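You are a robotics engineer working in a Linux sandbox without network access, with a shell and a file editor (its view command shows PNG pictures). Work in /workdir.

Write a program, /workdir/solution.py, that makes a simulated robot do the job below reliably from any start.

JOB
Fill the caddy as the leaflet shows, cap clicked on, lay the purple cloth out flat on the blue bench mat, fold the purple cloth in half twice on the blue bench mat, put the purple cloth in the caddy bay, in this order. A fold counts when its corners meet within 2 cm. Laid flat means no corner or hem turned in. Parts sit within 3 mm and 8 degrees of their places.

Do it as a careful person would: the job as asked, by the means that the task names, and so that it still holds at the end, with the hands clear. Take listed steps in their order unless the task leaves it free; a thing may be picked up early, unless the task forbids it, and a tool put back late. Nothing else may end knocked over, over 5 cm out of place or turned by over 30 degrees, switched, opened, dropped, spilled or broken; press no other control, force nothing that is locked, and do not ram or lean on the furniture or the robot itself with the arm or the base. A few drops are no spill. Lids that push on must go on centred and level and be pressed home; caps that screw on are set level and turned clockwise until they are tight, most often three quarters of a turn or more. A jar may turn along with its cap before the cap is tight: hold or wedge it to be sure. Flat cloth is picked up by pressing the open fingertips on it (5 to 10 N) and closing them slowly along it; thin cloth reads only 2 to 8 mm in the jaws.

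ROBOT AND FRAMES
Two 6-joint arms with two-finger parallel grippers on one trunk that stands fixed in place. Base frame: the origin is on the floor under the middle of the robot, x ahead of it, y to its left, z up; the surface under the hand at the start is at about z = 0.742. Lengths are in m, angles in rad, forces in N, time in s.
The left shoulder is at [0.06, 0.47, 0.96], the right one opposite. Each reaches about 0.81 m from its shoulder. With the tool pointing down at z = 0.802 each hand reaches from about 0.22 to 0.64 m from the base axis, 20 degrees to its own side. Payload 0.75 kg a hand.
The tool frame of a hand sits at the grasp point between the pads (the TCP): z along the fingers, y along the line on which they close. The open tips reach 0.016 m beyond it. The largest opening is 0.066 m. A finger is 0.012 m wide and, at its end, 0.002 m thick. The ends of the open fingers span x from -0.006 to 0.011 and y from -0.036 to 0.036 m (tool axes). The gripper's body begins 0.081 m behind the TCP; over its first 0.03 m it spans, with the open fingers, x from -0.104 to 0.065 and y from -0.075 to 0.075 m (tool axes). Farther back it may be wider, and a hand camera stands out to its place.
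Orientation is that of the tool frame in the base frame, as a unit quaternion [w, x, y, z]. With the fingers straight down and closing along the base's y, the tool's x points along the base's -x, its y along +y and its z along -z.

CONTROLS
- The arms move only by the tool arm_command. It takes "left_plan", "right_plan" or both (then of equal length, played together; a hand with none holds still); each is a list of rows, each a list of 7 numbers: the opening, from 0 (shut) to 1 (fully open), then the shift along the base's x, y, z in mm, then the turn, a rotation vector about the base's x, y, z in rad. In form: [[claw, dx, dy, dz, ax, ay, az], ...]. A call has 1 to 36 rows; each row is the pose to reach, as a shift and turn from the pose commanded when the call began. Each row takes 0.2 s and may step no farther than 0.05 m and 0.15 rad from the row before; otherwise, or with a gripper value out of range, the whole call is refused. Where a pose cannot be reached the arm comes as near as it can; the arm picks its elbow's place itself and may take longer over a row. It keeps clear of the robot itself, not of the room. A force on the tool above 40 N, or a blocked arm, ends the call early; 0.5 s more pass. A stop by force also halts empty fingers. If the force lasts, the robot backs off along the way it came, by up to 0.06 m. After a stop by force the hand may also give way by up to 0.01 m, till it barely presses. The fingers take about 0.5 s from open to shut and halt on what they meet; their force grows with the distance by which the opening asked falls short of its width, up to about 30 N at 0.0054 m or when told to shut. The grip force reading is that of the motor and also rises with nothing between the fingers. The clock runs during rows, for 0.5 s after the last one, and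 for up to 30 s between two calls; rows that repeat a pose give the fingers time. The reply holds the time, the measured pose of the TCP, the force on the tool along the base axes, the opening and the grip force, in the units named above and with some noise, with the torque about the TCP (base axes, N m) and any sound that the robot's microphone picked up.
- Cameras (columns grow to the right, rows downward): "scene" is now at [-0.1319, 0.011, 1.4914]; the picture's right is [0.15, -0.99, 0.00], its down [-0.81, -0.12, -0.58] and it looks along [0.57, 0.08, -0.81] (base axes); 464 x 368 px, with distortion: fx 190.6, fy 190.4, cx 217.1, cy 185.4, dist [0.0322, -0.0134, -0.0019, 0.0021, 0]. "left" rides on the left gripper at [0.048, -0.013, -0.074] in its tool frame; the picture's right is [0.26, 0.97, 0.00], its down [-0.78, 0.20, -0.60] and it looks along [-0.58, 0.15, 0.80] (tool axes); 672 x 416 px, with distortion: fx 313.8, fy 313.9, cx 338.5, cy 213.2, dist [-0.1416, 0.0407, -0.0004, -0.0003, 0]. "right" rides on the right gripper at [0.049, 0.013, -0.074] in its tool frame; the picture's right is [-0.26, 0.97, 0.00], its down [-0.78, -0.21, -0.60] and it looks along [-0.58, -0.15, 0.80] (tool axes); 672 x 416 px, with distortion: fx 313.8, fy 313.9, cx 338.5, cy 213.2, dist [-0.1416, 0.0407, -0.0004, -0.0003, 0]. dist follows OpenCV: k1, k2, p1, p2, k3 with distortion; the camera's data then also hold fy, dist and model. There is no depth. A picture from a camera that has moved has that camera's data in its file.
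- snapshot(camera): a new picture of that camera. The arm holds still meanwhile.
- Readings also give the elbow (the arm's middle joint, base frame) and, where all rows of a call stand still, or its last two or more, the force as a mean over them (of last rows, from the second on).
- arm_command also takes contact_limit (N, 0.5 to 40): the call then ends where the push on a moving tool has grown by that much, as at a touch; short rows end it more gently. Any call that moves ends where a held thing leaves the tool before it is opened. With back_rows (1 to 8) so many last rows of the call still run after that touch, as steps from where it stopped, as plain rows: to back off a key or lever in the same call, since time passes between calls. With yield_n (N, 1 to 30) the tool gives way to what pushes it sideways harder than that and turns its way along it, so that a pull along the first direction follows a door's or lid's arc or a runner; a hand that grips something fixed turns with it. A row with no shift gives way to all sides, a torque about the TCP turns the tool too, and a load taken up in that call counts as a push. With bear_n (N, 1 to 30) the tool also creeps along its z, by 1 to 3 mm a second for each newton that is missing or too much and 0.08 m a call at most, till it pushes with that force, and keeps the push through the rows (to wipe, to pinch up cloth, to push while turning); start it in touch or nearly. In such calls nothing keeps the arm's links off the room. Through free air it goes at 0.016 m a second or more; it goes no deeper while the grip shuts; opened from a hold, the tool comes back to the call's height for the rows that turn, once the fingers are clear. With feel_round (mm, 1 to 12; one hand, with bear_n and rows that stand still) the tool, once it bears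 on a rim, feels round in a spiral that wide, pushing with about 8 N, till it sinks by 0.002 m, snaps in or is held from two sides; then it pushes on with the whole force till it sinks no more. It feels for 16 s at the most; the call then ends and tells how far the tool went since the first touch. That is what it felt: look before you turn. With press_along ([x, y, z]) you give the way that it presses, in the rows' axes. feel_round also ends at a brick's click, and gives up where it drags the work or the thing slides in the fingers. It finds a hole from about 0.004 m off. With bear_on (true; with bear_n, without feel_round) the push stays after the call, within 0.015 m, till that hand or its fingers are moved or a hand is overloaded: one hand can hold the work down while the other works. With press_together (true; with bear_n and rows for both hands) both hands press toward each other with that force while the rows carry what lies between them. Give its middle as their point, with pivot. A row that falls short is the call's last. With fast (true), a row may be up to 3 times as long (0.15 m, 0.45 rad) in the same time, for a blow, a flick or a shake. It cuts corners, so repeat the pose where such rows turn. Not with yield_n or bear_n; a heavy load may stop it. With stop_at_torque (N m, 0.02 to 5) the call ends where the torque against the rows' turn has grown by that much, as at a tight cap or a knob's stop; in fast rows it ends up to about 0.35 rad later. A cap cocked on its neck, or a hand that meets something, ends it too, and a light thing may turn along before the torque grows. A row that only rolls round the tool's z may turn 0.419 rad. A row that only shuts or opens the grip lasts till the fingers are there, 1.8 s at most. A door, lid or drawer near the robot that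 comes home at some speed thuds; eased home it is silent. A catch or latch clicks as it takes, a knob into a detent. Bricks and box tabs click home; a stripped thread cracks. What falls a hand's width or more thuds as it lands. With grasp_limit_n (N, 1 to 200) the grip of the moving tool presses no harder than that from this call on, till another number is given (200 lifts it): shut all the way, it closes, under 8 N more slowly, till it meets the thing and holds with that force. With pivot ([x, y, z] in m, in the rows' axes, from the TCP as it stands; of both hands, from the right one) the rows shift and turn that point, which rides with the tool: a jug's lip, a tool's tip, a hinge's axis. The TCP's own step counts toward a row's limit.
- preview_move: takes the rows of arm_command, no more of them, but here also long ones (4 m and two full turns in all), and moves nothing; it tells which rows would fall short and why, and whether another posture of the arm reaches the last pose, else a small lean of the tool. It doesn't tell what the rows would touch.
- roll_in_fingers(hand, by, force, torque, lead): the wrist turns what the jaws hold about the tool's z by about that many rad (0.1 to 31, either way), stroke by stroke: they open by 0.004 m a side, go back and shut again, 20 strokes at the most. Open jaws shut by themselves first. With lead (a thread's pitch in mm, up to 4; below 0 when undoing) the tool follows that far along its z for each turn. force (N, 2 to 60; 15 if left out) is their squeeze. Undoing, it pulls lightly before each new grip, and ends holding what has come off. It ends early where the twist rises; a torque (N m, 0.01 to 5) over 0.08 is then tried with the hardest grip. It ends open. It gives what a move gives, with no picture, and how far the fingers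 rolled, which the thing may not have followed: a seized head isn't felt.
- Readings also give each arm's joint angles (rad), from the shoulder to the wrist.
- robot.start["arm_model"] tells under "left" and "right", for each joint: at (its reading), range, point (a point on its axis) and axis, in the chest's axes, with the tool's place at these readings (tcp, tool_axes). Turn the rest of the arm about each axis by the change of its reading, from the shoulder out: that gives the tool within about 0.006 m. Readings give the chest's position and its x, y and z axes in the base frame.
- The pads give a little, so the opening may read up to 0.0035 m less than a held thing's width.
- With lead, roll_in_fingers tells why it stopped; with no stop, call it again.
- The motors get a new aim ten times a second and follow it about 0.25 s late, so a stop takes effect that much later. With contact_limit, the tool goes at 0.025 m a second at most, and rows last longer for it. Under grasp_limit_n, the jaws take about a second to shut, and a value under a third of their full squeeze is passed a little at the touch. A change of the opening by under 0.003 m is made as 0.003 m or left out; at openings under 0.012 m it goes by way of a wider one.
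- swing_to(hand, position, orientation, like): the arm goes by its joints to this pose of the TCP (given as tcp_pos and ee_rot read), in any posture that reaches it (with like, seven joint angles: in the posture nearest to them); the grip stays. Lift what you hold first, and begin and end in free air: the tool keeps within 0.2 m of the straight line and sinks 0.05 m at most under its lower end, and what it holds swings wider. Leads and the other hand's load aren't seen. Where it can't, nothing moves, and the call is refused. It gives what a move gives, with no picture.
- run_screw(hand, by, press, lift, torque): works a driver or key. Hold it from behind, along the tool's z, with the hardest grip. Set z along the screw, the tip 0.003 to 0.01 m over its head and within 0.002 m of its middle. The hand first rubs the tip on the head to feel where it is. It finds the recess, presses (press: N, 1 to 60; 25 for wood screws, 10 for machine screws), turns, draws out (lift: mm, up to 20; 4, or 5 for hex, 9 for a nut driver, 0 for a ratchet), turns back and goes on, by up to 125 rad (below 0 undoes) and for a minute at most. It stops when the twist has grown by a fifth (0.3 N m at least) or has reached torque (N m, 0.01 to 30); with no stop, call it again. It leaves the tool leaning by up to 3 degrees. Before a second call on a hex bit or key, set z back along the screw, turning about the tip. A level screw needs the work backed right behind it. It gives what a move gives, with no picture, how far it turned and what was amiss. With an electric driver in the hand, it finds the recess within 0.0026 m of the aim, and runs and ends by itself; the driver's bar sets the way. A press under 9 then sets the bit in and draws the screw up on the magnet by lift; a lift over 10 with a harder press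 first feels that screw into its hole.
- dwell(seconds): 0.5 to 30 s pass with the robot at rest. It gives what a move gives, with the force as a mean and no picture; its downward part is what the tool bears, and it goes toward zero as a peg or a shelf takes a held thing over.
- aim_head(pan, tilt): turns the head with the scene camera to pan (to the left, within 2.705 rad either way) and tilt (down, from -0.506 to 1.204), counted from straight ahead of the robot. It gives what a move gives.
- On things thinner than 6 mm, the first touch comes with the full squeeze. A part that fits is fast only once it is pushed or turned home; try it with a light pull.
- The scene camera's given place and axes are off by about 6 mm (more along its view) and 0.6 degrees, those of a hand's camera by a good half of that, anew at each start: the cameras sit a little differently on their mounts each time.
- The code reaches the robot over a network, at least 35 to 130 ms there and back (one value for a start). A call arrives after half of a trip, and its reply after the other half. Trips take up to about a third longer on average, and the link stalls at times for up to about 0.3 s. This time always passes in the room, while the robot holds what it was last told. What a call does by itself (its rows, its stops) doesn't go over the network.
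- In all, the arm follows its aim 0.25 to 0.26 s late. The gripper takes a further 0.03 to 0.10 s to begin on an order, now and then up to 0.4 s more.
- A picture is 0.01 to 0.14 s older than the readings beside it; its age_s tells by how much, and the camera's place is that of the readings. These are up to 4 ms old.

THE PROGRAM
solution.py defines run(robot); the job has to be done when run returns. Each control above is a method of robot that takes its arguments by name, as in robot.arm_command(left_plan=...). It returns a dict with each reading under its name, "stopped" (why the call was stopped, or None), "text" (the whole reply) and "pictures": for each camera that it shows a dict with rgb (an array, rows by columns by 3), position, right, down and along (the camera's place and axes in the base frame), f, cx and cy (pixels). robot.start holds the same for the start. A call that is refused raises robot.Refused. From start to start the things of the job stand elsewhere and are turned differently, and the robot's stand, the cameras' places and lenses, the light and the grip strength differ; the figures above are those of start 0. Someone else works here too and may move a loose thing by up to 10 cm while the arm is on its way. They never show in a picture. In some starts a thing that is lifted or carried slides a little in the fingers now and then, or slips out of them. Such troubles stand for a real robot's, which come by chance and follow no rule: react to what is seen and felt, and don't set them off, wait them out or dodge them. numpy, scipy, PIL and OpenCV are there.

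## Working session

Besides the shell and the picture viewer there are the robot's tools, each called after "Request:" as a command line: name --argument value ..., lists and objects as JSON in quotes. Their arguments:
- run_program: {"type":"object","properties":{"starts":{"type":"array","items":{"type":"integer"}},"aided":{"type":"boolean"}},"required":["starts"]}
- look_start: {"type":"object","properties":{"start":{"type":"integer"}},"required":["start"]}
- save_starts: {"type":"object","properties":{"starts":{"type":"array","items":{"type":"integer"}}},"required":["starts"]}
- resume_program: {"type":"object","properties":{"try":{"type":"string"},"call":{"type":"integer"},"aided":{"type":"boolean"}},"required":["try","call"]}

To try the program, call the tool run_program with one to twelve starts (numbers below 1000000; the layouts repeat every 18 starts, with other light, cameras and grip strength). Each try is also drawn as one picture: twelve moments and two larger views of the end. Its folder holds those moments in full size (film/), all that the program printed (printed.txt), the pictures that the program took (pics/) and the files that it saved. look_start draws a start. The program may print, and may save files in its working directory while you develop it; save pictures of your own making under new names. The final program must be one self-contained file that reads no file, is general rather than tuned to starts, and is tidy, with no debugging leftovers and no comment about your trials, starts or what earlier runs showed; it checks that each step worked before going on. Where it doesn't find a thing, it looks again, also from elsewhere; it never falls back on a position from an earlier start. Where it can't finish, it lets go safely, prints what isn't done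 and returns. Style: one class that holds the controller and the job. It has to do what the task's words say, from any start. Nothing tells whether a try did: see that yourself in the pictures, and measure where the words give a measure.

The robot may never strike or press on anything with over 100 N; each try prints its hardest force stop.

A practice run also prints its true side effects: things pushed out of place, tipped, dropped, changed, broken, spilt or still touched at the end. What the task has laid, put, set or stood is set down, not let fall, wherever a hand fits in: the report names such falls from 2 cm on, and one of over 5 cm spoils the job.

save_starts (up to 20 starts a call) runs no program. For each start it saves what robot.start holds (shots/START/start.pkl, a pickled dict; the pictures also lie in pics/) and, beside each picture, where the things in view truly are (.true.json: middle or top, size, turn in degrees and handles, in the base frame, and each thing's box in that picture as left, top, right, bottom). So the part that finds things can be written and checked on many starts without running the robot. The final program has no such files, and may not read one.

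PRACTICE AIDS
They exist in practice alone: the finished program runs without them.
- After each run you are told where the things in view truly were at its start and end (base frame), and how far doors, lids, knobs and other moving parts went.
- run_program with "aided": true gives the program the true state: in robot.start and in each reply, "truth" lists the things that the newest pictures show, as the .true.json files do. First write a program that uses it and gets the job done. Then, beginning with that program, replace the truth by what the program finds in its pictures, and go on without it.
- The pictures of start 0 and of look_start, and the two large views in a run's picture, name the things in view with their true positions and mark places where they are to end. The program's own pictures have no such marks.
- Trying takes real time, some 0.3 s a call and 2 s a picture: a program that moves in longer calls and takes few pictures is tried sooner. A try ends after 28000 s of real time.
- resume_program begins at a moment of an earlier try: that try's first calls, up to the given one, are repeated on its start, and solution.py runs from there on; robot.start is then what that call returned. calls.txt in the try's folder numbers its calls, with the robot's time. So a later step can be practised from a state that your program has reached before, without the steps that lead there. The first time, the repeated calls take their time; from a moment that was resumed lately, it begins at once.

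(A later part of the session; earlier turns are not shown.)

```bash
cd /workdir && cat src/60_cloth.py src/70_spread.py
```

```text
    # ------------------------------------------------------------ seeing the cloth

    def survey_left(self):
        """Learn how the left arm truly stands."""
        mat = self.landmark("mat")
        sights = [(carry(mat, (-0.22, 0.3, 0)), (-0.6, -0.3)), (carry(mat, (-0.02, 0.3, 0)), (0.3, 0.6)),
                  (carry(mat, (-0.15, -0.05, 0)), (0.2, 0.5)), (self.landmark("caddy")[:3, 3], (-0.4, 0, 0.4))]
        self.park("right")
        self.calibrate("left", [self.viewpoint("left", ring(point, 0.1), swings) for point, swings in sights])

    def viewpoint(self, side, points, swings):
        """The pose from which the hand's camera sees most of these points on the bench, and steeply."""
        arm, points = self.arms[side], np.c_[points, np.full(len(points), BENCH)]
        lens = self.make_view(side, arm.first_picture)
        clear = cv2.erode(finger_mask(lens, arm.mount, OPENING, 4), np.ones((21, 21), np.uint8), borderValue=0)
        centre, options = (points.min(0) + points.max(0)) / 2, []
        for swing, lean, rise, height in product(swings, np.arange(-0.3, 0.85, 0.1), (0.1, 0.3), (0.27, 0.33, 0.39)):
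            camera = tool_pose((0, 0, 0), self.heading(side, centre) + swing, lean) @ arm.mount
            ray = camera[:3, :3] @ (0, -rise, 1)
            camera = frame(centre + ray * height / ray[2], camera[:3, :3])
            past_trunk = points[:, 0] + (camera[0, 3] - points[:, 0]) * (TRUNK_TOP - BENCH) / height > TRUNK_FRONT + 0.015
            shown = sample(clear, project(lens, points, camera)) * past_trunk
            options.append((shown.mean() - 0.4 * np.linalg.norm(ray[:2] / ray[2]), camera @ np.linalg.inv(arm.mount)))
        obstacles = self.obstacles(arm=OTHER[side])
        for _, pose in sorted(options, key=lambda option: -option[0]):
            if self.reaches(side, pose) and self.clearance(obstacles, hand_points(OPENING), [pose]) > 0.025:
                return pose
        raise Trouble("there is no way to look at the cloth")

    def view_cloth(self, side, centre):
        """Take pictures of the cloth from above until its whole outline is seen."""
        views, wanted = [], ring(centre, 0.16)
        self.park(OTHER[side])
        for swings in ((-0.7, -0.4), (0.4, 0.7), *[np.arange(-1.2, 1.3, 0.4)] * 2):
            self.travel(side, self.viewpoint(side, wanted, swings), grip=1.0)
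            views.append(self.look(side))
            outline = cloth_outline(views)
            if outline is None or (len(views) > 1 and outline.seen.mean() > 0.99):
                break
            unseen = outline.points[~outline.seen]
            wanted = np.vstack([outline.points[::8 if len(views) == 1 else 40], unseen, unseen + 0.03 * unit(unseen - outline.centre)])
        seen_cloth(self, views, outline)
        return outline

    def find_cloth(self):
        """The cloth's outline: looked for where it was last, then with the head, then all over the bench."""
        for place in (self.cloth, None, (0.35, 0.0), (0.4, 0.3), (0.4, -0.3)):
            if place is None:
                for side in SIDES:
                    self.park(side)
                glimpse = cloth_outline([self.snapshot("scene")], cell=0.003)
                place = glimpse and glimpse.centre
            outline = None if place is None else self.view_cloth("left" if place[1] > -0.12 else "right", np.array(place))
            if outline:
                self.cloth = outline.centre
                return outline
        raise Trouble("the cloth is nowhere to be seen")

    def close_up(self, side, place, reach=0.12):
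        """The cloth's outline round a place, from close by and as the arm's readings place it."""
        view = self.look(side)
        view.pose = self.tool(side) @ self.arms[side].mount
        outline = cloth_outline([view], place - reach, place + reach, 0.001)
        if outline is None or np.linalg.norm(outline.points[outline.seen] - place, axis=1).min(initial=1) > 0.025:
            raise Trouble("the cloth is not where it was")
        return outline

    def edge_near(self, side, place):
        """The point of the cloth's edge that is nearest to a place."""
        outline = self.close_up(side, place)
        points = outline.points[outline.seen]
        return points[np.argmin(np.linalg.norm(points - place, axis=1))]

    # ------------------------------------------------------------ handling the cloth

    def tips(self, side):
        return carry(self.tool(side), TIP)

    def touches(self, side, place, heading, stroke=(0, 0), gap=PINCH, flips=(0, 1)):
        """The ways to set the fingertips on a place, closing across a heading, and draw them along; the handiest first."""
        obstacles, points, found = self.obstacles(), hand_points(gap), []
        for flip, lean in product(flips, np.arange(-0.6, 0.65, 0.1)):
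            pose = hold_pose(above(place, 0.002), heading, flip, lean)
            way = [shifted(pose, lift) for lift in (UP * 0.07, UP * 0.004, (*stroke, 0.004), (*stroke, 0.07))]
            room = self.clearance(obstacles, points, way, 0.035) if self.reaches(side, *way) else 0
            if room > 0.003:
                cost = abs(lean - 0.1 * (-1) ** flip) + 0.15 * abs(posture(self.arms[side], pose)[5]) + 2 * ramp(room, 0.011, 0.003)
                found.append(SimpleNamespace(pose=pose, place=place, heading=heading, flip=flip, lean=lean, cost=cost))
        return sorted(found, key=lambda touch: touch.cost)

    def holds(self, side, point, heading, aim, count=40):
        """The ways to hold cloth at a point, first those where the fingers slant most nearly by a level vector."""
        obstacles, points, found = self.obstacles(), hand_points(0.01), []
        wanted = np.arcsin([bearing(heading)[:2] @ aim, cross(bearing(heading), aim)])
        for cost, lean, tilt in sorted((np.abs(slant - wanted) @ (1, 1.5), *slant)
                                       for slant in product(np.arange(-0.7, 0.75, 0.1), repeat=2)):
            pose = hold_pose(point, heading, self.arms[side].flip, lean, tilt)
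            if self.reaches(side, pose) and self.clearance(obstacles, points, [shifted(pose, UP * 0.01)]) > 0.012:
                found.append(SimpleNamespace(pose=pose, cost=cost))
                if len(found) == count:
                    break
        return found

    @staticmethod
    def handiest(options):
        """The handiest of each hand's ways that leave room between the hands."""
        points = hand_points(PINCH)
        for ways in sorted(product(*options.values()), key=lambda ways: sum(way.cost for way in ways)):
            hands = [carry(way.pose, points) for way in ways]
            if len(hands) == 1 or cKDTree(hands[0]).query(hands[1], distance_upper_bound=HAND_ROOM)[0].min() > HAND_ROOM:
                return dict(zip(options, ways))
        raise Trouble("the hands cannot get there")

    def between_hands(self, centre, height, yaw, half, lead=0.0):
        """The ways to hold cloth taut along a yaw, from left to right, with the fingers slanting to its left by lead."""
        along = bearing(yaw)[:2]
        return {side: self.holds(side, above(centre - sign * half * along, height), yaw + (sign < 0) * np.pi,
                                 0.15 * sign * along + lead * leftward(along)) for side, sign in zip(SIDES, (1, -1))}

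    def plan(self, stations):
        """Each hand's path through stations, from the ways to be at each."""
        stations = [self.handiest(options) for options in stations]
        return {side: [station[side].pose for station in stations] for side in stations[0]}

    def bring(self, paths, step=0.015):
        """Carry the cloth along paths and check that the fingers still hold it."""
        if not self.move(paths, step) or min(self.gap(side) for side in paths) < 0.0008:
            raise Trouble("the cloth was not carried all the way")

    def hover(self, side, touch, gap=PINCH, height=0.06):
        self.arms[side].flip = touch.flip
        self.travel(side, shifted(touch.pose, UP * height), grip=gap / OPENING)

    def bear(self, changes, grips=None, force=6, **options):
        """Keep the fingertips pressed down through rows of shifts and turns about them."""
        commands = {}
        for side, rows in changes.items():
            arm = self.arms[side]
            tips = chain(arm, arm.command)[0] @ frame(TIP)
            commands[side] = [joint_angles(arm, nudge(tips, row) @ frame(-TIP), arm.command)[0] for row in rows]
        return self.send(commands, grips, bear_n=force, press_along=[0, 0, -1], **options)

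    def press(self, poses, force=6):
        """Set the fingertips down and press them on the cloth, each pair as level as its pose asks."""
        self.move({side: [shifted(pose, UP * 0.015)] for side, pose in poses.items()}, step=0.015)
        self.move({side: [shifted(pose, UP * -0.007)] for side, pose in poses.items()}, step=0.006, free=False)
        print('     down',[((self.tool(side)-pose)[:3,3]*1000).round(1) for side,pose in poses.items()])
        if max(np.linalg.norm((self.tool(side) - pose)[:3, 3]) for side, pose in poses.items()) > 0.02:
            raise Trouble("the fingers did not get down to the cloth")
        self.bear({side: np.zeros((4, 6)) for side in poses}, force=force)
        for _ in range(3):
            errors = {side: self.tool(side)[2, 1] - pose[2, 1] for side, pose in poses.items() if self.gap(side) > 0.02}
            turns = {side: np.cross(UP, self.tool(side)[:3, 1]) * (error + 0.004 * np.sign(error))
                     for side, error in errors.items() if abs(error) > 0.007}
            if turns:
                self.bear({side: [np.r_[0, 0, 0, change]] * 3 for side, change in turns.items()}, force=force)

    def lift(self, sides, height=0.07):
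        self.move({side: [shifted(self.tool(side), UP * height)] for side in sides}, step=0.015)

    def pinch(self, poses, force=6):
        """Press the open fingertips on the cloth, close them slowly along it and lift it a little."""
        self.press(poses, force)
        for _ in range(4):
            gaps = {side: self.gap(side) for side in poses}
            count = int(max(gaps.values()) / 0.0045) + 1
            grips = {side: np.r_[np.linspace(gap / OPENING, 0, count + 1)[1:], 0] for side, gap in gaps.items()}
            if self.bear({side: np.zeros((count + 1, 6)) for side in poses}, grips, force):
                break
        self.lift(poses, 0.03)
        print('    pinched',[self.gap(side) for side in poses])
        if min(self.gap(side) for side in poses) < 0.001:
            raise Trouble("the pinch took no cloth")

    def pin(self, side, touch, inward):
        """Press one fingertip on the cloth and the other on the bare mat beside its edge."""
        tilt = 0.06 * np.sign(cross(bearing(touch.heading), inward))
        self.press({side: hold_pose(above(touch.place, 0.003), touch.heading, touch.flip, touch.lean, tilt)}, 7)

    def scoop(self, side, inward):
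        """Sweep the cloth's edge up against the fingertip that pins it, and lift it a little."""
        inward = np.r_[inward, 0]

        def pin():
            return self.tips(side) @ inward + self.gap(side) / 2
        anchor, lead = pin(), 0.010
        for _ in range(12):
            gap = self.gap(side)
            gaps = gap - np.array([0, 1, 1, 1]) * (0.007 if gap > 0.0195 else gap)
            shifts = lead + (gap - gaps[-1]) * np.array([0, 0.4, 0.5, 0.5])
            done = self.bear({side: np.outer(shifts, np.r_[inward, 0, 0, 0])}, {side: gaps / OPENING}, 7)
            slip = anchor - pin()
            print('     pin',round(-slip*1000,1),self.gap(side))
            lead = slip * (1.2 if slip > 0 else 0.7) + 0.010 * (not done)
            if done and gaps[-1] == 0 and self.reading[side + "_finger_force"] > 17:
                break
        self.go(side, shifted(self.tool(side), UP * 0.025 + inward * 0.008), step=0.015)
        print('    pinched scoop',self.gap(side))
        if self.gap(side) < 0.001:
            raise Trouble("the scoop took no cloth")

    def release(self, sides, opening=0.45):
        self.send({side: [self.arms[side].command] * 4 for side in sides}, dict.fromkeys(sides, np.arange(1, 5) / 4 * opening))

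    def put_down(self):
        """Lower any cloth that the hands hold, let go of it and rise."""
        holding = [side for side in SIDES if 0.0008 < self.gap(side) < 0.016]
        if holding:
            self.move({side: [shifted(self.tool(side), UP * min(BENCH + 0.035 - self.tips(side)[2], 0))] for side in holding},
                      step=0.02, contact_limit=15)
            self.release(holding)
        low = [side for side in SIDES if self.tips(side)[2] < BENCH + 0.06]
        if low:
            self.lift(low)

    # ------------------------------------------------------------ laying the cloth flat

    def sheet_place(self):
        """Where the middle of the flat cloth's near hem belongs."""
        x, y = self.belief[self.slots["mat"]][:2]
        return np.array([x - MAT_HALF[0] + 0.004, np.clip(0, y + 0.09, y + 0.175)])

    def lay_flat(self):
        """Work the cloth until it lies flat on the mat; return its corners."""
        for attempt in range(1, 7):
            try:
                outline = self.find_cloth()
                corners = quadrangle(outline)
                if outline.area>0.9*CLOTH**2 and lies_flat(outline, corners) and outside(self.landmark("mat"), MAT_HALF, corners).max() < 0.006:
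                    return corners
                self.smooth_out(outline) or (attempt % 7 and self.hang_out(outline)) or self.drag_out(outline)
            except Trouble as trouble:
                print('TROUBLE',trouble)
                self.put_down()
        raise Trouble("the cloth does not lie flat on the mat")

    def freshness(self, corner):
        """Less for a corner each time that taking it has left it where it was."""
        return 0.4 ** sum(np.linalg.norm(corner.point - point) < 0.012 for point in self.spent)

    def corner_touches(self, side, corner, hem, bite, flips=(0, 1)):
        """The ways to take a corner with the fingers closing along one of its hems; bite is their middle's place along both."""
        along = corner.hems[hem]
        across = leftward(along) * np.sign(cross(along, corner.inward))
        return self.touches(side, corner.point + bite[0] * along + bite[1] * across, heading_of(across), flips=flips)

    def aim_at_corner(self, side, touch, corner, hem, bite):
        """Go over a corner and correct the touch by a close look."""
        self.spent.append(corner.point)
        self.hover(side, touch)
        for seen in cloth_corners(self.close_up(side, corner.point)):
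            if np.linalg.norm(seen.point - corner.point) < 0.022 and seen.inward @ corner.inward > 0.85:
                return min(self.corner_touches(side, seen, hem, bite, [touch.flip]), default=touch,
                           key=lambda other: abs(other.lean - touch.lean))
        return touch

    def drag_out(self, outline):
        """Pinch a corner and drag the cloth by it to where both hands reach, which draws its hems straight."""
        side, sign, hem = ("left", 1, 1) if outline.centre[1] > -0.1 else ("right", -1, 0)
        goal, bite = np.array([0.29, -0.06 * sign]), PINCH_BITE

        def promise(corner):
            leading = unit(corner.point - outline.centre) @ unit(goal - outline.centre)
            shadow = np.roll(outline.shadow, 12 - corner.index)[:25].mean()
            return self.freshness(corner) * (0.1 + corner.score) * np.exp(2 * leading - 3 * shadow)
        for corner in sorted(cloth_corners(outline), key=promise, reverse=True):
            for touch in self.corner_touches(side, corner, hem, bite)[:1]:
                self.park(OTHER[side])
                report(self,'DRAG',[corner])
                self.pinch({side: self.aim_at_corner(side, touch, corner, hem, bite).pose})
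                heading = touch.heading + np.clip((1.1 * sign - touch.heading + np.pi) % (2 * np.pi) - np.pi, -1, 1)
                end = self.handiest({side: self.touches(side, goal, heading, flips=[touch.flip])})[side].pose
                detour = [shifted(end, (0.06, 0.26 * sign, 0.25))] * int(np.linalg.norm(corner.point - goal) < 0.12)
                self.bring({side: [shifted(self.tool(side), UP * 0.015), *detour, shifted(end, UP * 0.025)]}, 0.02)
                self.cloth = goal + (0.06, 0.14 * sign)
                self.unpinch(side, end, 0.03 * bearing(heading - sign * np.pi / 2))
                return True
        raise Trouble("no corner of the cloth can be reached")

    def unpinch(self, side, pose, shift):
        """Set pinched cloth down and open the fingers along it as they shift, so that the ridge lies flat again."""
        shares = np.linspace(0.1, 1, 10)
        self.press({side: pose}, 3)
        self.bear({side: np.outer(shares, np.r_[shift, 0, 0, 0])}, {side: shares * PINCH / OPENING}, 3)
        self.lift([side])

    def hang_out(self, outline):
        """Take both ends of a hem, let the cloth hang and lay it down again; False if no hem can be taken."""
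        spread = outline.area > 0.65 * CLOTH ** 2

        def promise(hem):
            return hem.score * np.prod([self.freshness(end) for end in hem.ends]) * (1 - 0.6 * spread * hem.along[1])
        for hem in sorted((hem for hem in cloth_hems(outline) if promise(hem) > (0.02 if spread else 0.1)), key=promise, reverse=True):
            ends = dict(zip(SIDES, (0, 1) if hem.along @ (0.3, -1) > 0 else (1, 0)))
            clean = spread and hem.length > CLOTH - 0.015 and min(end.score for end in hem.ends) > 0.2
            bite = SCOOP_BITE if clean else PINCH_BITE
            try:
                touches = self.handiest({side: self.corner_touches(side, hem.ends[end], 1 - end, bite, [0]) for side, end in ends.items()})
            except Trouble:
                continue
            report(self,f'HANG {clean} {promise(hem):.2f}',hem.ends)
            for side in SIDES[::-1]:
                touches[side] = self.aim_at_corner(side, touches[side], hem.ends[ends[side]], 1 - ends[side], bite)
            laying = self.laying_inwards() if clean and ends["right"] else self.laying_outwards(0.01 if ends["right"] else -0.03)
            lifting = self.plan([*self.lifting(touches["left"].place, touches["right"].place), laying[0]])
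            laying = self.plan(laying[1:])
            if clean:
                for side, end in ends.items():
                    self.pin(side, touches[side], hem.ends[end].hems[1 - end])
                    self.scoop(side, hem.ends[end].hems[1 - end])
            else:
                self.pinch({side: touch.pose for side, touch in touches.items()})
            self.bring(lifting, 0.02)
            self.take_reading(self.robot.dwell(seconds=2))
            self.bring(laying, 0.012)
            self.cloth = self.sheet_place() + (0.18, 0)
            self.release(SIDES)
            self.lift(SIDES)
            return True
        return False

    def lifting(self, left, right):
        """The stations on the way up with a hem that is taken at two places."""
        yaw = (heading_of(right - left) + 1.5 * np.pi) % (2 * np.pi) - 1.5 * np.pi
        centre, start, goal = (left + right) / 2, np.linalg.norm(right - left) / 2, self.sheet_place() + (0.17, 0)
        return [self.between_hands(centre + share * (goal - centre), 0.08 + 0.12 * share, yaw - share * (yaw + np.pi / 2),
                                   start + share * (max(start, 0.125) - start)) for share in (0.2, 0.6, 1)]

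    def laying_outwards(self, room):
        """The stations that lay a hanging cloth away from the robot, as far ahead as the leaflet leaves room."""
        ahead, half, drop = np.array([1.0, 0.0]), CLOTH / 2 - 0.011, CLOTH - 0.03
        for spare in np.arange(0.08 if self.sheet_place()[0] < 0.24 else 0.03, 0, -0.01):
            near = self.sheet_place() + spare * ahead
            end = self.between_hands(near + (drop + 0.002) * ahead, 0.02, -np.pi / 2, half, 0.55)
            hem = near + np.outer((-0.5, 0, 0.5), (0, CLOTH)) + CLOTH * ahead
            if all(ways and ways[0].cost < 0.7 for ways in end.values()) and self.from_leaflet(hem).min() > room:
                break
        back = min(spare, 0.025)
        print('ACT spare',round(spare,2))
        return [self.between_hands(near + along * ahead, height, -np.pi / 2, half, lead) for along, height, lead in
                ((-back, drop + 0.003, 0), (-back - 0.01, drop - 0.022, 0), (drop - 0.065, 0.06, 0.55), (drop - 0.025, 0.026, 0.55))] + [end]

    def laying_inwards(self):
        """The stations that set a hanging cloth's lower hem on the mat, draw it taut and lay the cloth down towards the robot."""
        for spare in np.arange(0.054, 0.01, -0.01):
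            near = self.sheet_place() + (spare, 0)
            if near[0] < 0.225 and self.from_leaflet(near + np.outer((-0.5, 0, 0.5), (0, CLOTH)) + (CLOTH + 0.01, 0)).min() > 0:
                break
        return [self.between_hands(near + (along, 0), height, -np.pi / 2, CLOTH / 2 - 0.006, lead) for along, height, lead in
                ((0.345, 0.30, 0.3), (0.335, 0.262, 0.3), (0.225, 0.255, 0.1), (0.14, 0.17, -0.1), (0.09, 0.06, -0.3), (0.06, 0.03, -0.4),
                 (0.032, 0.022, -0.4))]

    def from_leaflet(self, places):
        """How far places lie from the leaflet's foot."""
        return outside(self.leaflet @ frame((LEAFLET_FOOT / 2, 0, 0)), (LEAFLET_FOOT / 2, LEAFLET_HALF), places)

    def smooth_out(self, outline):
        """Draw a nearly flat cloth by near corners too close to be taken, which unrolls its far hem; False if it cannot help."""
        place = self.sheet_place()
        for hem in cloth_hems(outline):
            corners = np.array([end.point for end in hem.ends])
            if (outline.area > 0.65 * CLOTH ** 2 and hem.along[1] < -0.95 and hem.score > 0.4
                    and corners[:, 0].min() < 0.235 and corners[:, 0].mean() > place[0] + 0.015):
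                goals = place + np.outer((1, -1), (0, hem.length / 2 + 0.004))
                strokes = dict(zip(SIDES, np.clip(goals - corners, (-0.1, -0.02), (0, 0.02))))
                touches = self.handiest({side: self.touches(side, corner + (0.025, inset), 0.0, strokes[side], 0.0)
                                         for side, corner, inset in zip(SIDES, corners, (-0.015, 0.015))})
                report(self,f'SMOOTH {strokes}',hem.ends)
                for side in SIDES:
                    self.hover(side, touches[side], 0.0)
                self.press({side: touch.pose for side, touch in touches.items()}, 5)
                self.bear({side: np.outer(np.linspace(0, 1, 16)[1:], np.r_[stroke, np.zeros(4)]) for side, stroke in strokes.items()}, force=5)
                self.lift(SIDES)
                self.cloth = place + (0.15, 0)
                return True
        return False
```

```bash
cd /workdir && cat src/80_fold.py src/85_stow.py src/30_cloth_vision.py dev/cl.py dev/e45.py dev/e5.py dev/e54.py
```

```text
    # ------------------------------------------------------------ folding

    def folding_place(self):
        """Where the cloth folded once suits both hands best: the near end of its open hem, and that hem's direction."""
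        angle, x, y = (grid.ravel() for grid in np.meshgrid(
            np.arange(0.1, 1.3, 0.05), np.arange(0.2, 0.4, 0.005), np.arange(-0.2, 0.2, 0.005)))
        along, across = np.c_[np.sin(angle), np.cos(angle)], np.c_[np.cos(angle), -np.sin(angle)]

        def spot(far, wide):
            return np.c_[x, y] + (far * along + wide * across) * CLOTH / 2

        def reach(side, far, wide):
            return np.linalg.norm(spot(far, wide) - self.arms[side].points[0][:2], axis=1)
        margins = [x - 0.245, 0.61 - reach("left", 0.1, 0.1), 0.69 - reach("left", 1.9, 0.95),
                   0.725 - reach("right", 1.85, 0.95), 0.67 - reach("right", 1.5, 0.85),
                   self.from_leaflet(spot(2, 1)) - 0.005, self.from_leaflet(spot(2.4, 0.5)),
                   np.linalg.norm(spot(0, 1.5) - self.parts["bottle"][:2, 3], axis=1) - 0.09]
        for far in (0, 1, 2):
            margins += [0.012 - outside(self.landmark("mat"), MAT_HALF, spot(far, wide)) for wide in (0, 1)]
            margins += [outside(self.landmark("caddy"), CADDY_HALF, spot(far / 2, 1)) - 0.025]
        best = np.argmin(np.exp(-np.array(margins) / 0.008).sum(0) + 0.5 * (angle - 0.9) ** 2)
        return spot(0, 0)[best], along[best]

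    def aim_at_middle(self, side, touch, hem):
        """Go over a hem's middle and correct the touch by a close look at the hem and its ends."""
        middle, along = hem.mean(0), unit(hem[1] - hem[0])
        self.hover(side, touch, height=0.075)
        outline = self.close_up(side, middle, 0.19)
        offsets = outline.points[outline.seen] - middle
        ends = [offsets[np.linalg.norm(offsets + middle - end, axis=1) < 0.04] @ along for end in hem]
        slide = (np.percentile(ends[0], 20) + np.percentile(ends[1], 80)) / 2 if min(map(len, ends)) > 25 else 0.0
        nearest = offsets[np.argmin(np.linalg.norm(offsets, axis=1))]
        print('ACT slide',round(slide*1000,1),[len(e) for e in ends])
        touch.pose = shifted(touch.pose, (*(nearest + (slide - nearest @ along) * along), 0))

    def fold_once(self, corners, near, along):
        """Lift the sheet by the middles of its side hems and lay it down doubled; the right hand keeps its hold."""
        hems = {"left": corners[:2], "right": corners[2:]}
        inward = {side: unit((hems[OTHER[side]] - hems[side]).sum(0)) for side in SIDES}
        touches = self.handiest({side: self.touches(side, hems[side].mean(0) + 0.014 * inward[side], heading_of(inward[side]), flips=[0])
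                                 for side in SIDES})
        for side in SIDES:
            self.aim_at_middle(side, touches[side], hems[side])
        half = np.linalg.norm(carry(touches["left"].pose, TIP) - carry(touches["right"].pose, TIP)) / 2
        across, centre, yaw, end_yaw = -leftward(along), corners.mean(0), heading_of(inward["left"]), heading_of(-along)
        end = near + CLOTH / 2 * along + (CLOTH / 2 - 0.012) * across
        stations = [self.between_hands(centre + share * (end - 0.185 * across - centre), 0.16 - 0.015 * share, yaw + share * (end_yaw - yaw), half)
                    for share in np.linspace(0, 1, 4)]
        stations += [self.between_hands(end - back * across, height, end_yaw, half, lead)
                     for back, height, lead in ((0.18, 0.135, 0), (0.11, 0.107, 0), (0.035, 0.04, -0.3), (0, 0.018, -0.3))]
        paths = self.plan(stations)
        self.pinch({side: touch.pose for side, touch in touches.items()})
        self.bring(paths)
        self.cloth = near + CLOTH / 2 * (along + across / 2)
        self.release(["left"])
        self.lift(["left"])

    def open_corner(self, outline, place, along, across):
        """The outermost corner of the layers near a place, whose hems run from it in these two directions."""
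        points = outline.points[outline.seen & (np.linalg.norm(outline.points - place, axis=1) < 0.045)]
        if len(points) < 12:
            raise Trouble("a corner of the folded cloth is not in its place")
        return sum(direction * np.percentile(points @ direction, 8) for direction in (along, across))

    def take_corners(self, near, along):
        """Scoop up both layers at their near corner; where the lower one stays, set the upper one back from it and try again."""
        across, heading = -leftward(along), heading_of(along)
        bite = INSET * across + (PINCH / 2 - OVERHANG) * along
        ways = self.handiest({"left": self.touches("left", near + bite, heading - np.pi / 2, PINCH / 2 * along),
                              "right": self.holds("right", self.tips("right"), heading - 0.3, -0.6 * across, 80)})
        self.bring({"right": [ways["right"].pose]})
        for _ in range(4):
            self.hover("left", ways["left"])
            near = self.open_corner(self.close_up("left", near), near, along, across)
            ways["left"].place = near + bite
            self.pin("left", ways["left"], along)
            self.scoop("left", along)
            self.bring({"left": [shifted(self.tool("left"), (*(0.025 * along), 0.025))]})
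            patch = lattice(above(near - 0.006 * across, 0.002), (*(0.036 * along), 0), (*(0.022 * across), 0), spacing=0.002)
            view = self.look("left")
            pixels = project(view, patch, self.tool("left") @ self.arms["left"].mount)
            stayed = np.sum(sample(view.maps["purple"], pixels) * sample(view.clear, pixels)) / (sample(view.clear, pixels).sum() + 1)
            print('ACT stayed',round(stayed,2),round(sample(view.clear, pixels).mean(),2),rel(self,'left',np.argsort(np.linalg.norm(truec(self)[:,:2]-near,axis=1))[:2],along))
            if stayed < 0.15:
                return
            self.go("left", shifted(self.tool("left"), above(near + bite + 0.032 * along, 0.008) - self.tips("left")), step=0.015)
            self.release(["left"])
            self.lift(["left"], 0.04)
        raise Trouble("the lower layer's corner does not come up")

    def fold_again(self, near, along):
        """Carry the near end of the doubled cloth over to its far end: its crease in the right hand, its corners in the left."""
        across, crease, views = -leftward(along), self.tips("right")[:2], []
        for corner in (near + CLOTH * along, near):
            self.travel("left", self.viewpoint("left", ring(corner, 0.06), np.arange(-1.2, 1.3, 0.4)), grip=1.0)
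            views.append(self.look("left"))
        outline = cloth_outline(views)
        if outline is None:
            raise Trouble("the folded cloth is not to be seen")
        near, far = self.open_corner(outline, near, along, across), self.open_corner(outline, near + CLOTH * along, -along, across)
        length, along = np.linalg.norm(far - near), unit(far - near)
        across, heading = -leftward(along), heading_of(along)
        mism(self,f'half {length:.3f} {(crease[:2]-near)@across:.3f}')
        self.take_corners(near, along)
        start = self.tips("left")[:2]

        def over(*steps):
            ends = far + INSET * across - 0.033 * along, crease + along * ((far - crease) @ along - 0.025)
            return self.plan([{
                "left": self.holds("left", above(start + share * (ends[0] - start), height), heading - np.pi / 2,
                                   0.3 * across - 0.64 * max(2 * share - 1, -0.2) * along),
                "right": self.holds("right", above(crease + share * (ends[1] - crease), height + 0.006),
                                    heading - np.pi * min(share + 0.04, 1), -0.45 * across, 80)} for share, height in steps])
        self.bring(over((0.3, 0.085), (0.5, 0.10)))
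        try:
            far = self.open_corner(self.close_up("left", far), far, -along, across)
        except Trouble:
            print('ACT far corner unseen')
        self.bring(over((0.7, 0.08), (0.9, 0.04), (1, 0.018)))
        self.cloth = far + CLOTH / 4 * (across - along)
        self.release(SIDES, 0.3)
        self.move({side: [shifted(self.tool(side), UP * 0.02 - 0.04 * self.tool(side)[:3, 2])] for side in SIDES}, step=0.015)
        return far, along

    def stroke_corner(self, far, along, height):
        """Pass the shut fingers low over the packet's corners, which lays down what still stands up."""
        across = -leftward(along)
        self.move(self.plan([{"left": self.holds("left", above(far + 0.012 * across + beyond * along, level), heading_of(along) - np.pi / 2,
                                                 0.1 * across + 0.1 * along)}
                             for beyond, level in ((-0.05, 0.055), (-0.055, height), (0.02, height), (0.025, 0.06))]),
                  step=0.01, grips={"left": 0.0})

    # ------------------------------------------------------------ stowing

    def bay(self):
        """The middle of the caddy's bay."""
        return carry(self.landmark("caddy"), (BAY_MIDDLE, 0, 0))[:2]

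    def stow(self, middle, inward):
        """Take the packet by the middle of its first crease, carry it over the rim and lay it into the bay."""
        heading = heading_of(inward) - np.pi / 2
        touch = self.handiest({"right": self.touches("right", middle + (STOW / 2 - OVERHANG) * inward, heading,
                                                     STOW / 2 * inward, STOW, [0])})["right"]
        self.park("left")
        self.hover("right", touch, STOW)
        touch.place = touch.place + (self.edge_near("right", middle) - middle) @ inward * inward
        self.pin("right", touch, inward)
        self.scoop("right", inward)
        mism(self,'scooped')
        start, bay, axes = self.tips("right")[:2], self.bay(), self.landmark("caddy")[:2, :2]
        yaw, entry = heading_of(axes[:, 0]), bay + 0.16 * axes[:, 1]
        stations = [self.holds("right", above(start + share * (entry - start), 0.13), heading + share * (yaw - heading), np.zeros(2))
                    for share in (0.05, 0.5, 1)]
        stations += [self.holds("right", above(bay + along * axes[:, 1], height), yaw, trail * axes[:, 1])
                     for along, height, trail in ((0.13, 0.095, 0.2), (0.08, 0.07, 0.45), (0.02, 0.055, 0.5), (-0.025, 0.035, 0.5), (-0.043, 0.02, 0.45))]
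        self.bring(self.plan([{"right": ways} for ways in stations]))
        mism(self,'laid'); uv(self,axes[:,0],axes[:,1],bay)
        self.cloth = bay
        self.release(["right"], 0.3)
        self.go("right", shifted(self.tool("right"), UP * 0.03 - 0.06 * self.tool("right")[:3, 2]), step=0.015)


def cloth_outline(views, low=(0.08, -0.6), high=(0.76, 0.7), cell=0.0015):
    """The cloth's outline on the bench, anticlockwise in even steps, and where the pictures confirm it."""
    grid = ground_grid(low, high, cell, BENCH + 0.002)
    cloth, bare = 0.0, 0.0
    for view in views:
        pixels = project(view, grid)
        weight = sample(view.clear, pixels) * (0.3 / np.linalg.norm(grid - view.pose[:3, 3], axis=-1)) ** 3
        purple = sample(view.maps["purple"], pixels)
        cloth = cloth + weight * purple
        bare = bare + weight * (1 - purple) * sample(np.maximum(view.maps["mat"], view.maps["light"]), pixels)
    mask = (cloth > 1.2 * bare + 0.01).astype(np.uint8)
    contours = cv2.findContours(cv2.morphologyEx(mask, cv2.MORPH_OPEN, np.ones((3, 3), np.uint8)),
                                cv2.RETR_EXTERNAL, cv2.CHAIN_APPROX_NONE)[0]
    contour = max(contours, key=cv2.contourArea, default=None)
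    if contour is None or cv2.contourArea(contour) * cell ** 2 < 0.001:
        return None
    points = gaussian_filter1d(contour[:, 0, ::-1] * cell + low, 1.0, axis=0, mode="wrap")
    lengths = np.r_[0, np.cumsum(np.linalg.norm(np.roll(points, -1, 0) - points, axis=1))]
    points = np.transpose([np.interp(np.arange(0, lengths[-1], STITCH), lengths[:-1], values, period=lengths[-1])
                           for values in points.T])
    along = unit(np.roll(points, -2, 0) - np.roll(points, 2, 0))
    outward = np.c_[along[:, 1], -along[:, 0]]
    seen = sample(bare.astype(np.float32), ((points + 0.005 * outward - low) / cell)[:, ::-1]) > 0.01
    return SimpleNamespace(points=points + cell / 2 * outward, seen=seen, shadow=shadow_beside(views, points, outward),
                           area=cv2.contourArea(contour) * cell ** 2,
                           centre=np.argwhere(cv2.drawContours(0 * mask, [contour], 0, 1, -1)).mean(0) * cell + low)


def shadow_beside(views, points, outward):
    """How much darker the bench is just outside an outline: little by a thin hem, more by a thick fold."""
    probes = points[:, None] + outward[:, None] * np.array([0.005, 0.008, 0.021, 0.026])[:, None]
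    pixels = [project(view, np.dstack([probes, np.full(probes.shape[:2], BENCH)])) for view in views]
    shown = np.array([sample(view.clear, at).min(1) > 0.99 for view, at in zip(views, pixels)])
    drops = np.array([np.log(sample(view.rgb, at).sum(-1) + 20) @ (-0.5, -0.5, 0.5, 0.5) for view, at in zip(views, pixels)])
    return np.sum(np.clip(drops, -0.1, 0.4) * shown, 0) / np.maximum(shown.sum(0), 1)


def cloth_corners(outline):
    """The points of an outline that may be corners, best first, each with its hems' directions and straight lengths."""
    points, count = outline.points, len(outline.points)
    ahead, behind = unit(np.roll(points, -6, 0) - points), unit(np.roll(points, 6, 0) - points)
    bend = np.pi - np.arctan2(cross(ahead, behind), np.sum(ahead * behind, 1)) % (2 * np.pi)
    corners = []
    for index in np.flatnonzero((bend > 0.8) & (bend == maximum_filter1d(bend, 11, mode="wrap"))):
        hems, runs, anchors = [], [], []
        for way in (1, -1):
            stretch = points[(index + way * np.arange(2, count // 2)) % count]
            seen = np.cumprod(outline.seen[(index + way * np.arange(2, count // 2)) % count])
            run = 6
            while run < seen.sum() and np.abs(cross(stretch[:run] - stretch[0], unit(stretch[run] - stretch[0]))).max() < 0.0025:
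                run += 1
            near = stretch[:min(run - 1, 20)]
            direction = np.linalg.svd(near - near.mean(0))[2][0]
            hems.append(direction * np.sign(direction @ (near[-1] - near[0])))
            runs.append((run + 2) * STITCH * seen[5])
            anchors.append(near.mean(0))
        angle = np.arctan2(cross(*hems), hems[0] @ hems[1])
        if not 0.35 < angle < 2.3:
            continue
        point = anchors[0] + hems[0] * cross(anchors[1] - anchors[0], hems[1]) / cross(*hems)
        blunt = np.linalg.norm(point - points[index])
        score = (np.exp(-((angle - np.pi / 2) / 0.3) ** 2 / 2) * ramp(blunt, 0.012, 0.003)
                 * np.prod(0.3 + 0.7 * ramp(np.array(runs), 0.015, 0.06)))
        corners.append(SimpleNamespace(point=point if blunt < 0.005 else points[index], index=index, hems=np.array(hems),
                                       runs=np.array(runs), angle=angle, score=score, inward=unit(hems[0] + hems[1])))
    return sorted(corners, key=lambda corner: -corner.score)

def cloth_hems(outline):
    """Pairs of corners, anticlockwise, that may be the ends of one hem, best first."""
    hems, count = [], len(outline.points)
    for first, second in permutations(cloth_corners(outline), 2):
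        stretch = (first.index + np.arange((second.index - first.index) % count)) % count
        length, along = np.linalg.norm(second.point - first.point), unit(second.point - first.point)
        bow = np.abs(cross(outline.points[stretch] - first.point, along)).max()
        score = ((first.score * second.score) ** 0.25 * ramp(length, 0.15, 0.27) * ramp(length, 0.33, 0.3)
                 * ramp(bow, 0.11, 0.03) * np.exp(-10 * max(outline.shadow[stretch].mean(), 0)))
        hems.append(SimpleNamespace(ends=(first, second), length=length, along=along, bow=bow, score=score))
    return sorted(hems, key=lambda hem: -hem.score)


def quadrangle(outline, heading=0.0):
    """The corners of the four straight sides that fit an outline best, anticlockwise from the far left one along a heading."""
    yaw = heading + (np.radians(cv2.minAreaRect(outline.points.astype(np.float32))[2] + 45) - heading) % (np.pi / 2) - np.pi / 4
    tips = np.argmax(outline.points @ bearing(yaw + np.pi / 4 + np.arange(4) * np.pi / 2)[:, :2].T, 0)
    lines = []
    for start, end in zip(tips, np.roll(tips, -1)):
        side = np.roll(outline.points, -start, 0)[:(end - start) % len(outline.points) + 1]
        lines.append(cv2.fitLine(side.astype(np.float32), cv2.DIST_L1, 0, 1e-5, 1e-4).reshape(2, 2).astype(float))
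    return np.array([anchor + along * cross(last_anchor - anchor, last) / (cross(along, last) + 1e-9)
                     for (along, anchor), (last, last_anchor) in zip(lines, np.roll(lines, 1, 0))])


def lies_flat(outline, corners):
    """Whether an outline is the cloth's full square, with no corner or hem turned in."""
    sides = np.linalg.norm(corners - np.roll(corners, 1, 0), axis=1)
    blunt = cKDTree(outline.points).query(corners)[0]
    print('FLAT?',(sides*1000).round(),(blunt*1000).round(1))
    return outline.area > 0.96 * CLOTH ** 2 and outline.seen.mean() > 0.9 and sides.min() > CLOTH - 0.009 and blunt.max() < 0.009

def truec(job):
    return np.array(job.robot.truth['purple cloth']['own_corners'])
def seen_cloth(job,views,o):
    r=job.robot; t=r.truth.get('purple cloth',{})
    print('VIEWS',','.join(map(str,[k for k,x in enumerate(r.log) if x[0]=='snapshot'][-len(views):])),'area',o and round(o.area/CLOTH**2,2),'true',t.get('lies_open'),'seen',o and round(o.seen.mean(),2))
def report(job,what,cs):
    if 'purple cloth' not in job.robot.truth: return print('ACT',what)
    C=truec(job)[:,:2]; print('ACT',what,[(int(np.argmin(np.linalg.norm(C-c.point,axis=1))),round(np.linalg.norm(C-c.point,axis=1).min()*1000)) for c in cs])
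def mism(job,label=''):
    if 'purple cloth' not in job.robot.truth: return
    C=truec(job); D=sorted(round(float(np.linalg.norm(C[i]-C[j])*1000)) for i in range(4) for j in range(i)); print('MISMATCH',label,D,'z',((C[:,2]-BENCH)*1000).round().astype(int).tolist())
def uv(job,u,v,o): print('   uv',[(round((c[:2]-o)@u*1000),round((c[:2]-o)@v*1000),round((c[2]-BENCH)*1000)) for c in truec(job)])
def rel(job,side,cs,u):
    C=truec(job); t=job.tips(side); return [[round(1000*v) for v in ((C[c,:2]-t[:2])@u,(C[c,:2]-t[:2])@leftward(u),C[c,2]-t[2])] for c in cs]
def scoop2(self,side,touch,inward,final,force=7,tilt=0.06,keep=0.0):
    inward=np.r_[inward,0]; tilt=tilt*np.sign(cross(bearing(touch.heading),inward))
    self.press({side:hold_pose(above(touch.place,0.003),touch.heading,touch.flip,touch.lean,tilt)},force)
    pin=lambda: self.tips(side)@inward+self.gap(side)/2
    anchor,lead=pin(),0.010; tr=[]
    for _ in range(9):
        gap=self.gap(side); last=gap<0.0195
        gaps=gap-np.array([0,1,1,1])*(0.007 if not last else gap-final)
        shifts=lead+(gap-gaps[-1])*np.array([0,0.4,0.5,0.5])*(1-keep*last)
        done=self.bear({side:np.outer(shifts,np.r_[inward,0,0,0])},{side:gaps/OPENING},force)
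        slip=anchor-pin(); lead=slip*(1.2 if slip>0 else 0.7)+0.010*(not done); tr.append(round(-slip*1000))
        if done and last: break
    return tr
NAMES={'bottle':'screen cleaner bottle','tube':'swab tube','brush':'dust brush','cap':'spray cap'}
def tparts(r,label=''):
    c=r.truth['cleaning caddy']; P=flat_frame((*c['centre'][:2],np.radians(c['yaw']+90))); out=[]
    for n,k in NAMES.items():
        if k not in r.truth: continue
        t=r.truth[k]; l=carry(np.linalg.inv(P),t['centre']); s=SOCKETS['bottle' if n=='cap' else n]
        out.append(f"{n} {((l-(s[0],s[1],0))*1000).round().astype(int).tolist()} t{t['tilt']}")
    print('TRUE',label,'caddy',c['centre'][:2],c['yaw'],'bel',(r.job.belief[33:36]*1000).round(),*out)
def closelook(job,far):
    job.travel('left',job.viewpoint('left',ring(far,0.03),np.arange(-1.2,1.3,0.4))); job.look('left')
def folds(job,r,S):
    near,along=job.folding_place(); job.fold_once(S,near,along); far,along=job.fold_again(near,along); across=-leftward(along)
    job.look('left'); mism(job,'released'); uv(job,along,across,far)
    job.stroke_corner(far,along,0.014); job.set_grip('left',1.0); job.look('left'); mism(job,'stroked'); uv(job,along,across,far)
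    o=job.view_cloth('left',job.cloth)
    job.stow(o.centre+0.074*across,-across)
    o=job.view_cloth('right',job.cloth); mism(job,'stowed'); uv(job,np.array([1,0]),np.array([0,1]),job.bay())
def main(r):
    job=CaddyJob(r); r.job=job
    job.survey(); job.survey_left()
    S=job.lay_flat(); print('DONE flat',len(r.log)-1,((S-truec(job)[np.argmin(np.linalg.norm(S[:,None]-truec(job)[:,:2],axis=2),1),:2])*1000).round().astype(int).tolist(),((truec(job)[:,2]-BENCH)*1000).round())
    folds(job,r,S)
def main(r):
    job=CaddyJob(r); r.job=job
    job.survey(); tparts(r,'start')
    for n in ('bottle','cap','tube','brush'):
        print('ACT',n); job.fit_in(n); tparts(r,n)
    job.travel('right',job.lookouts()[0]); job.look('right'); tparts(r,'end')
def main(r):
    s={9:117,12:120}[int(np.argmin([abs(np.array(r.start['right_tcp_pos'])-next(x[2] for x in pickle.load(open(f'/workdir/runs/091_start{k}/log.pkl','rb'))[::-1] if 'right_tcp_pos' in x[2])['right_tcp_pos']).sum() for k in (117,120)]))*3+9]
    job=resumed(r,91,s,{117:71,120:64}[s]); job.take_reading(r.start); job.mistaken=[]
    for n in ('bottle','cap','tube','brush'):
        print('ACT',n)
        try: job.fit_in(n)
        except Trouble as e: print('TROUBLE',e)
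        tparts(r,n)
```

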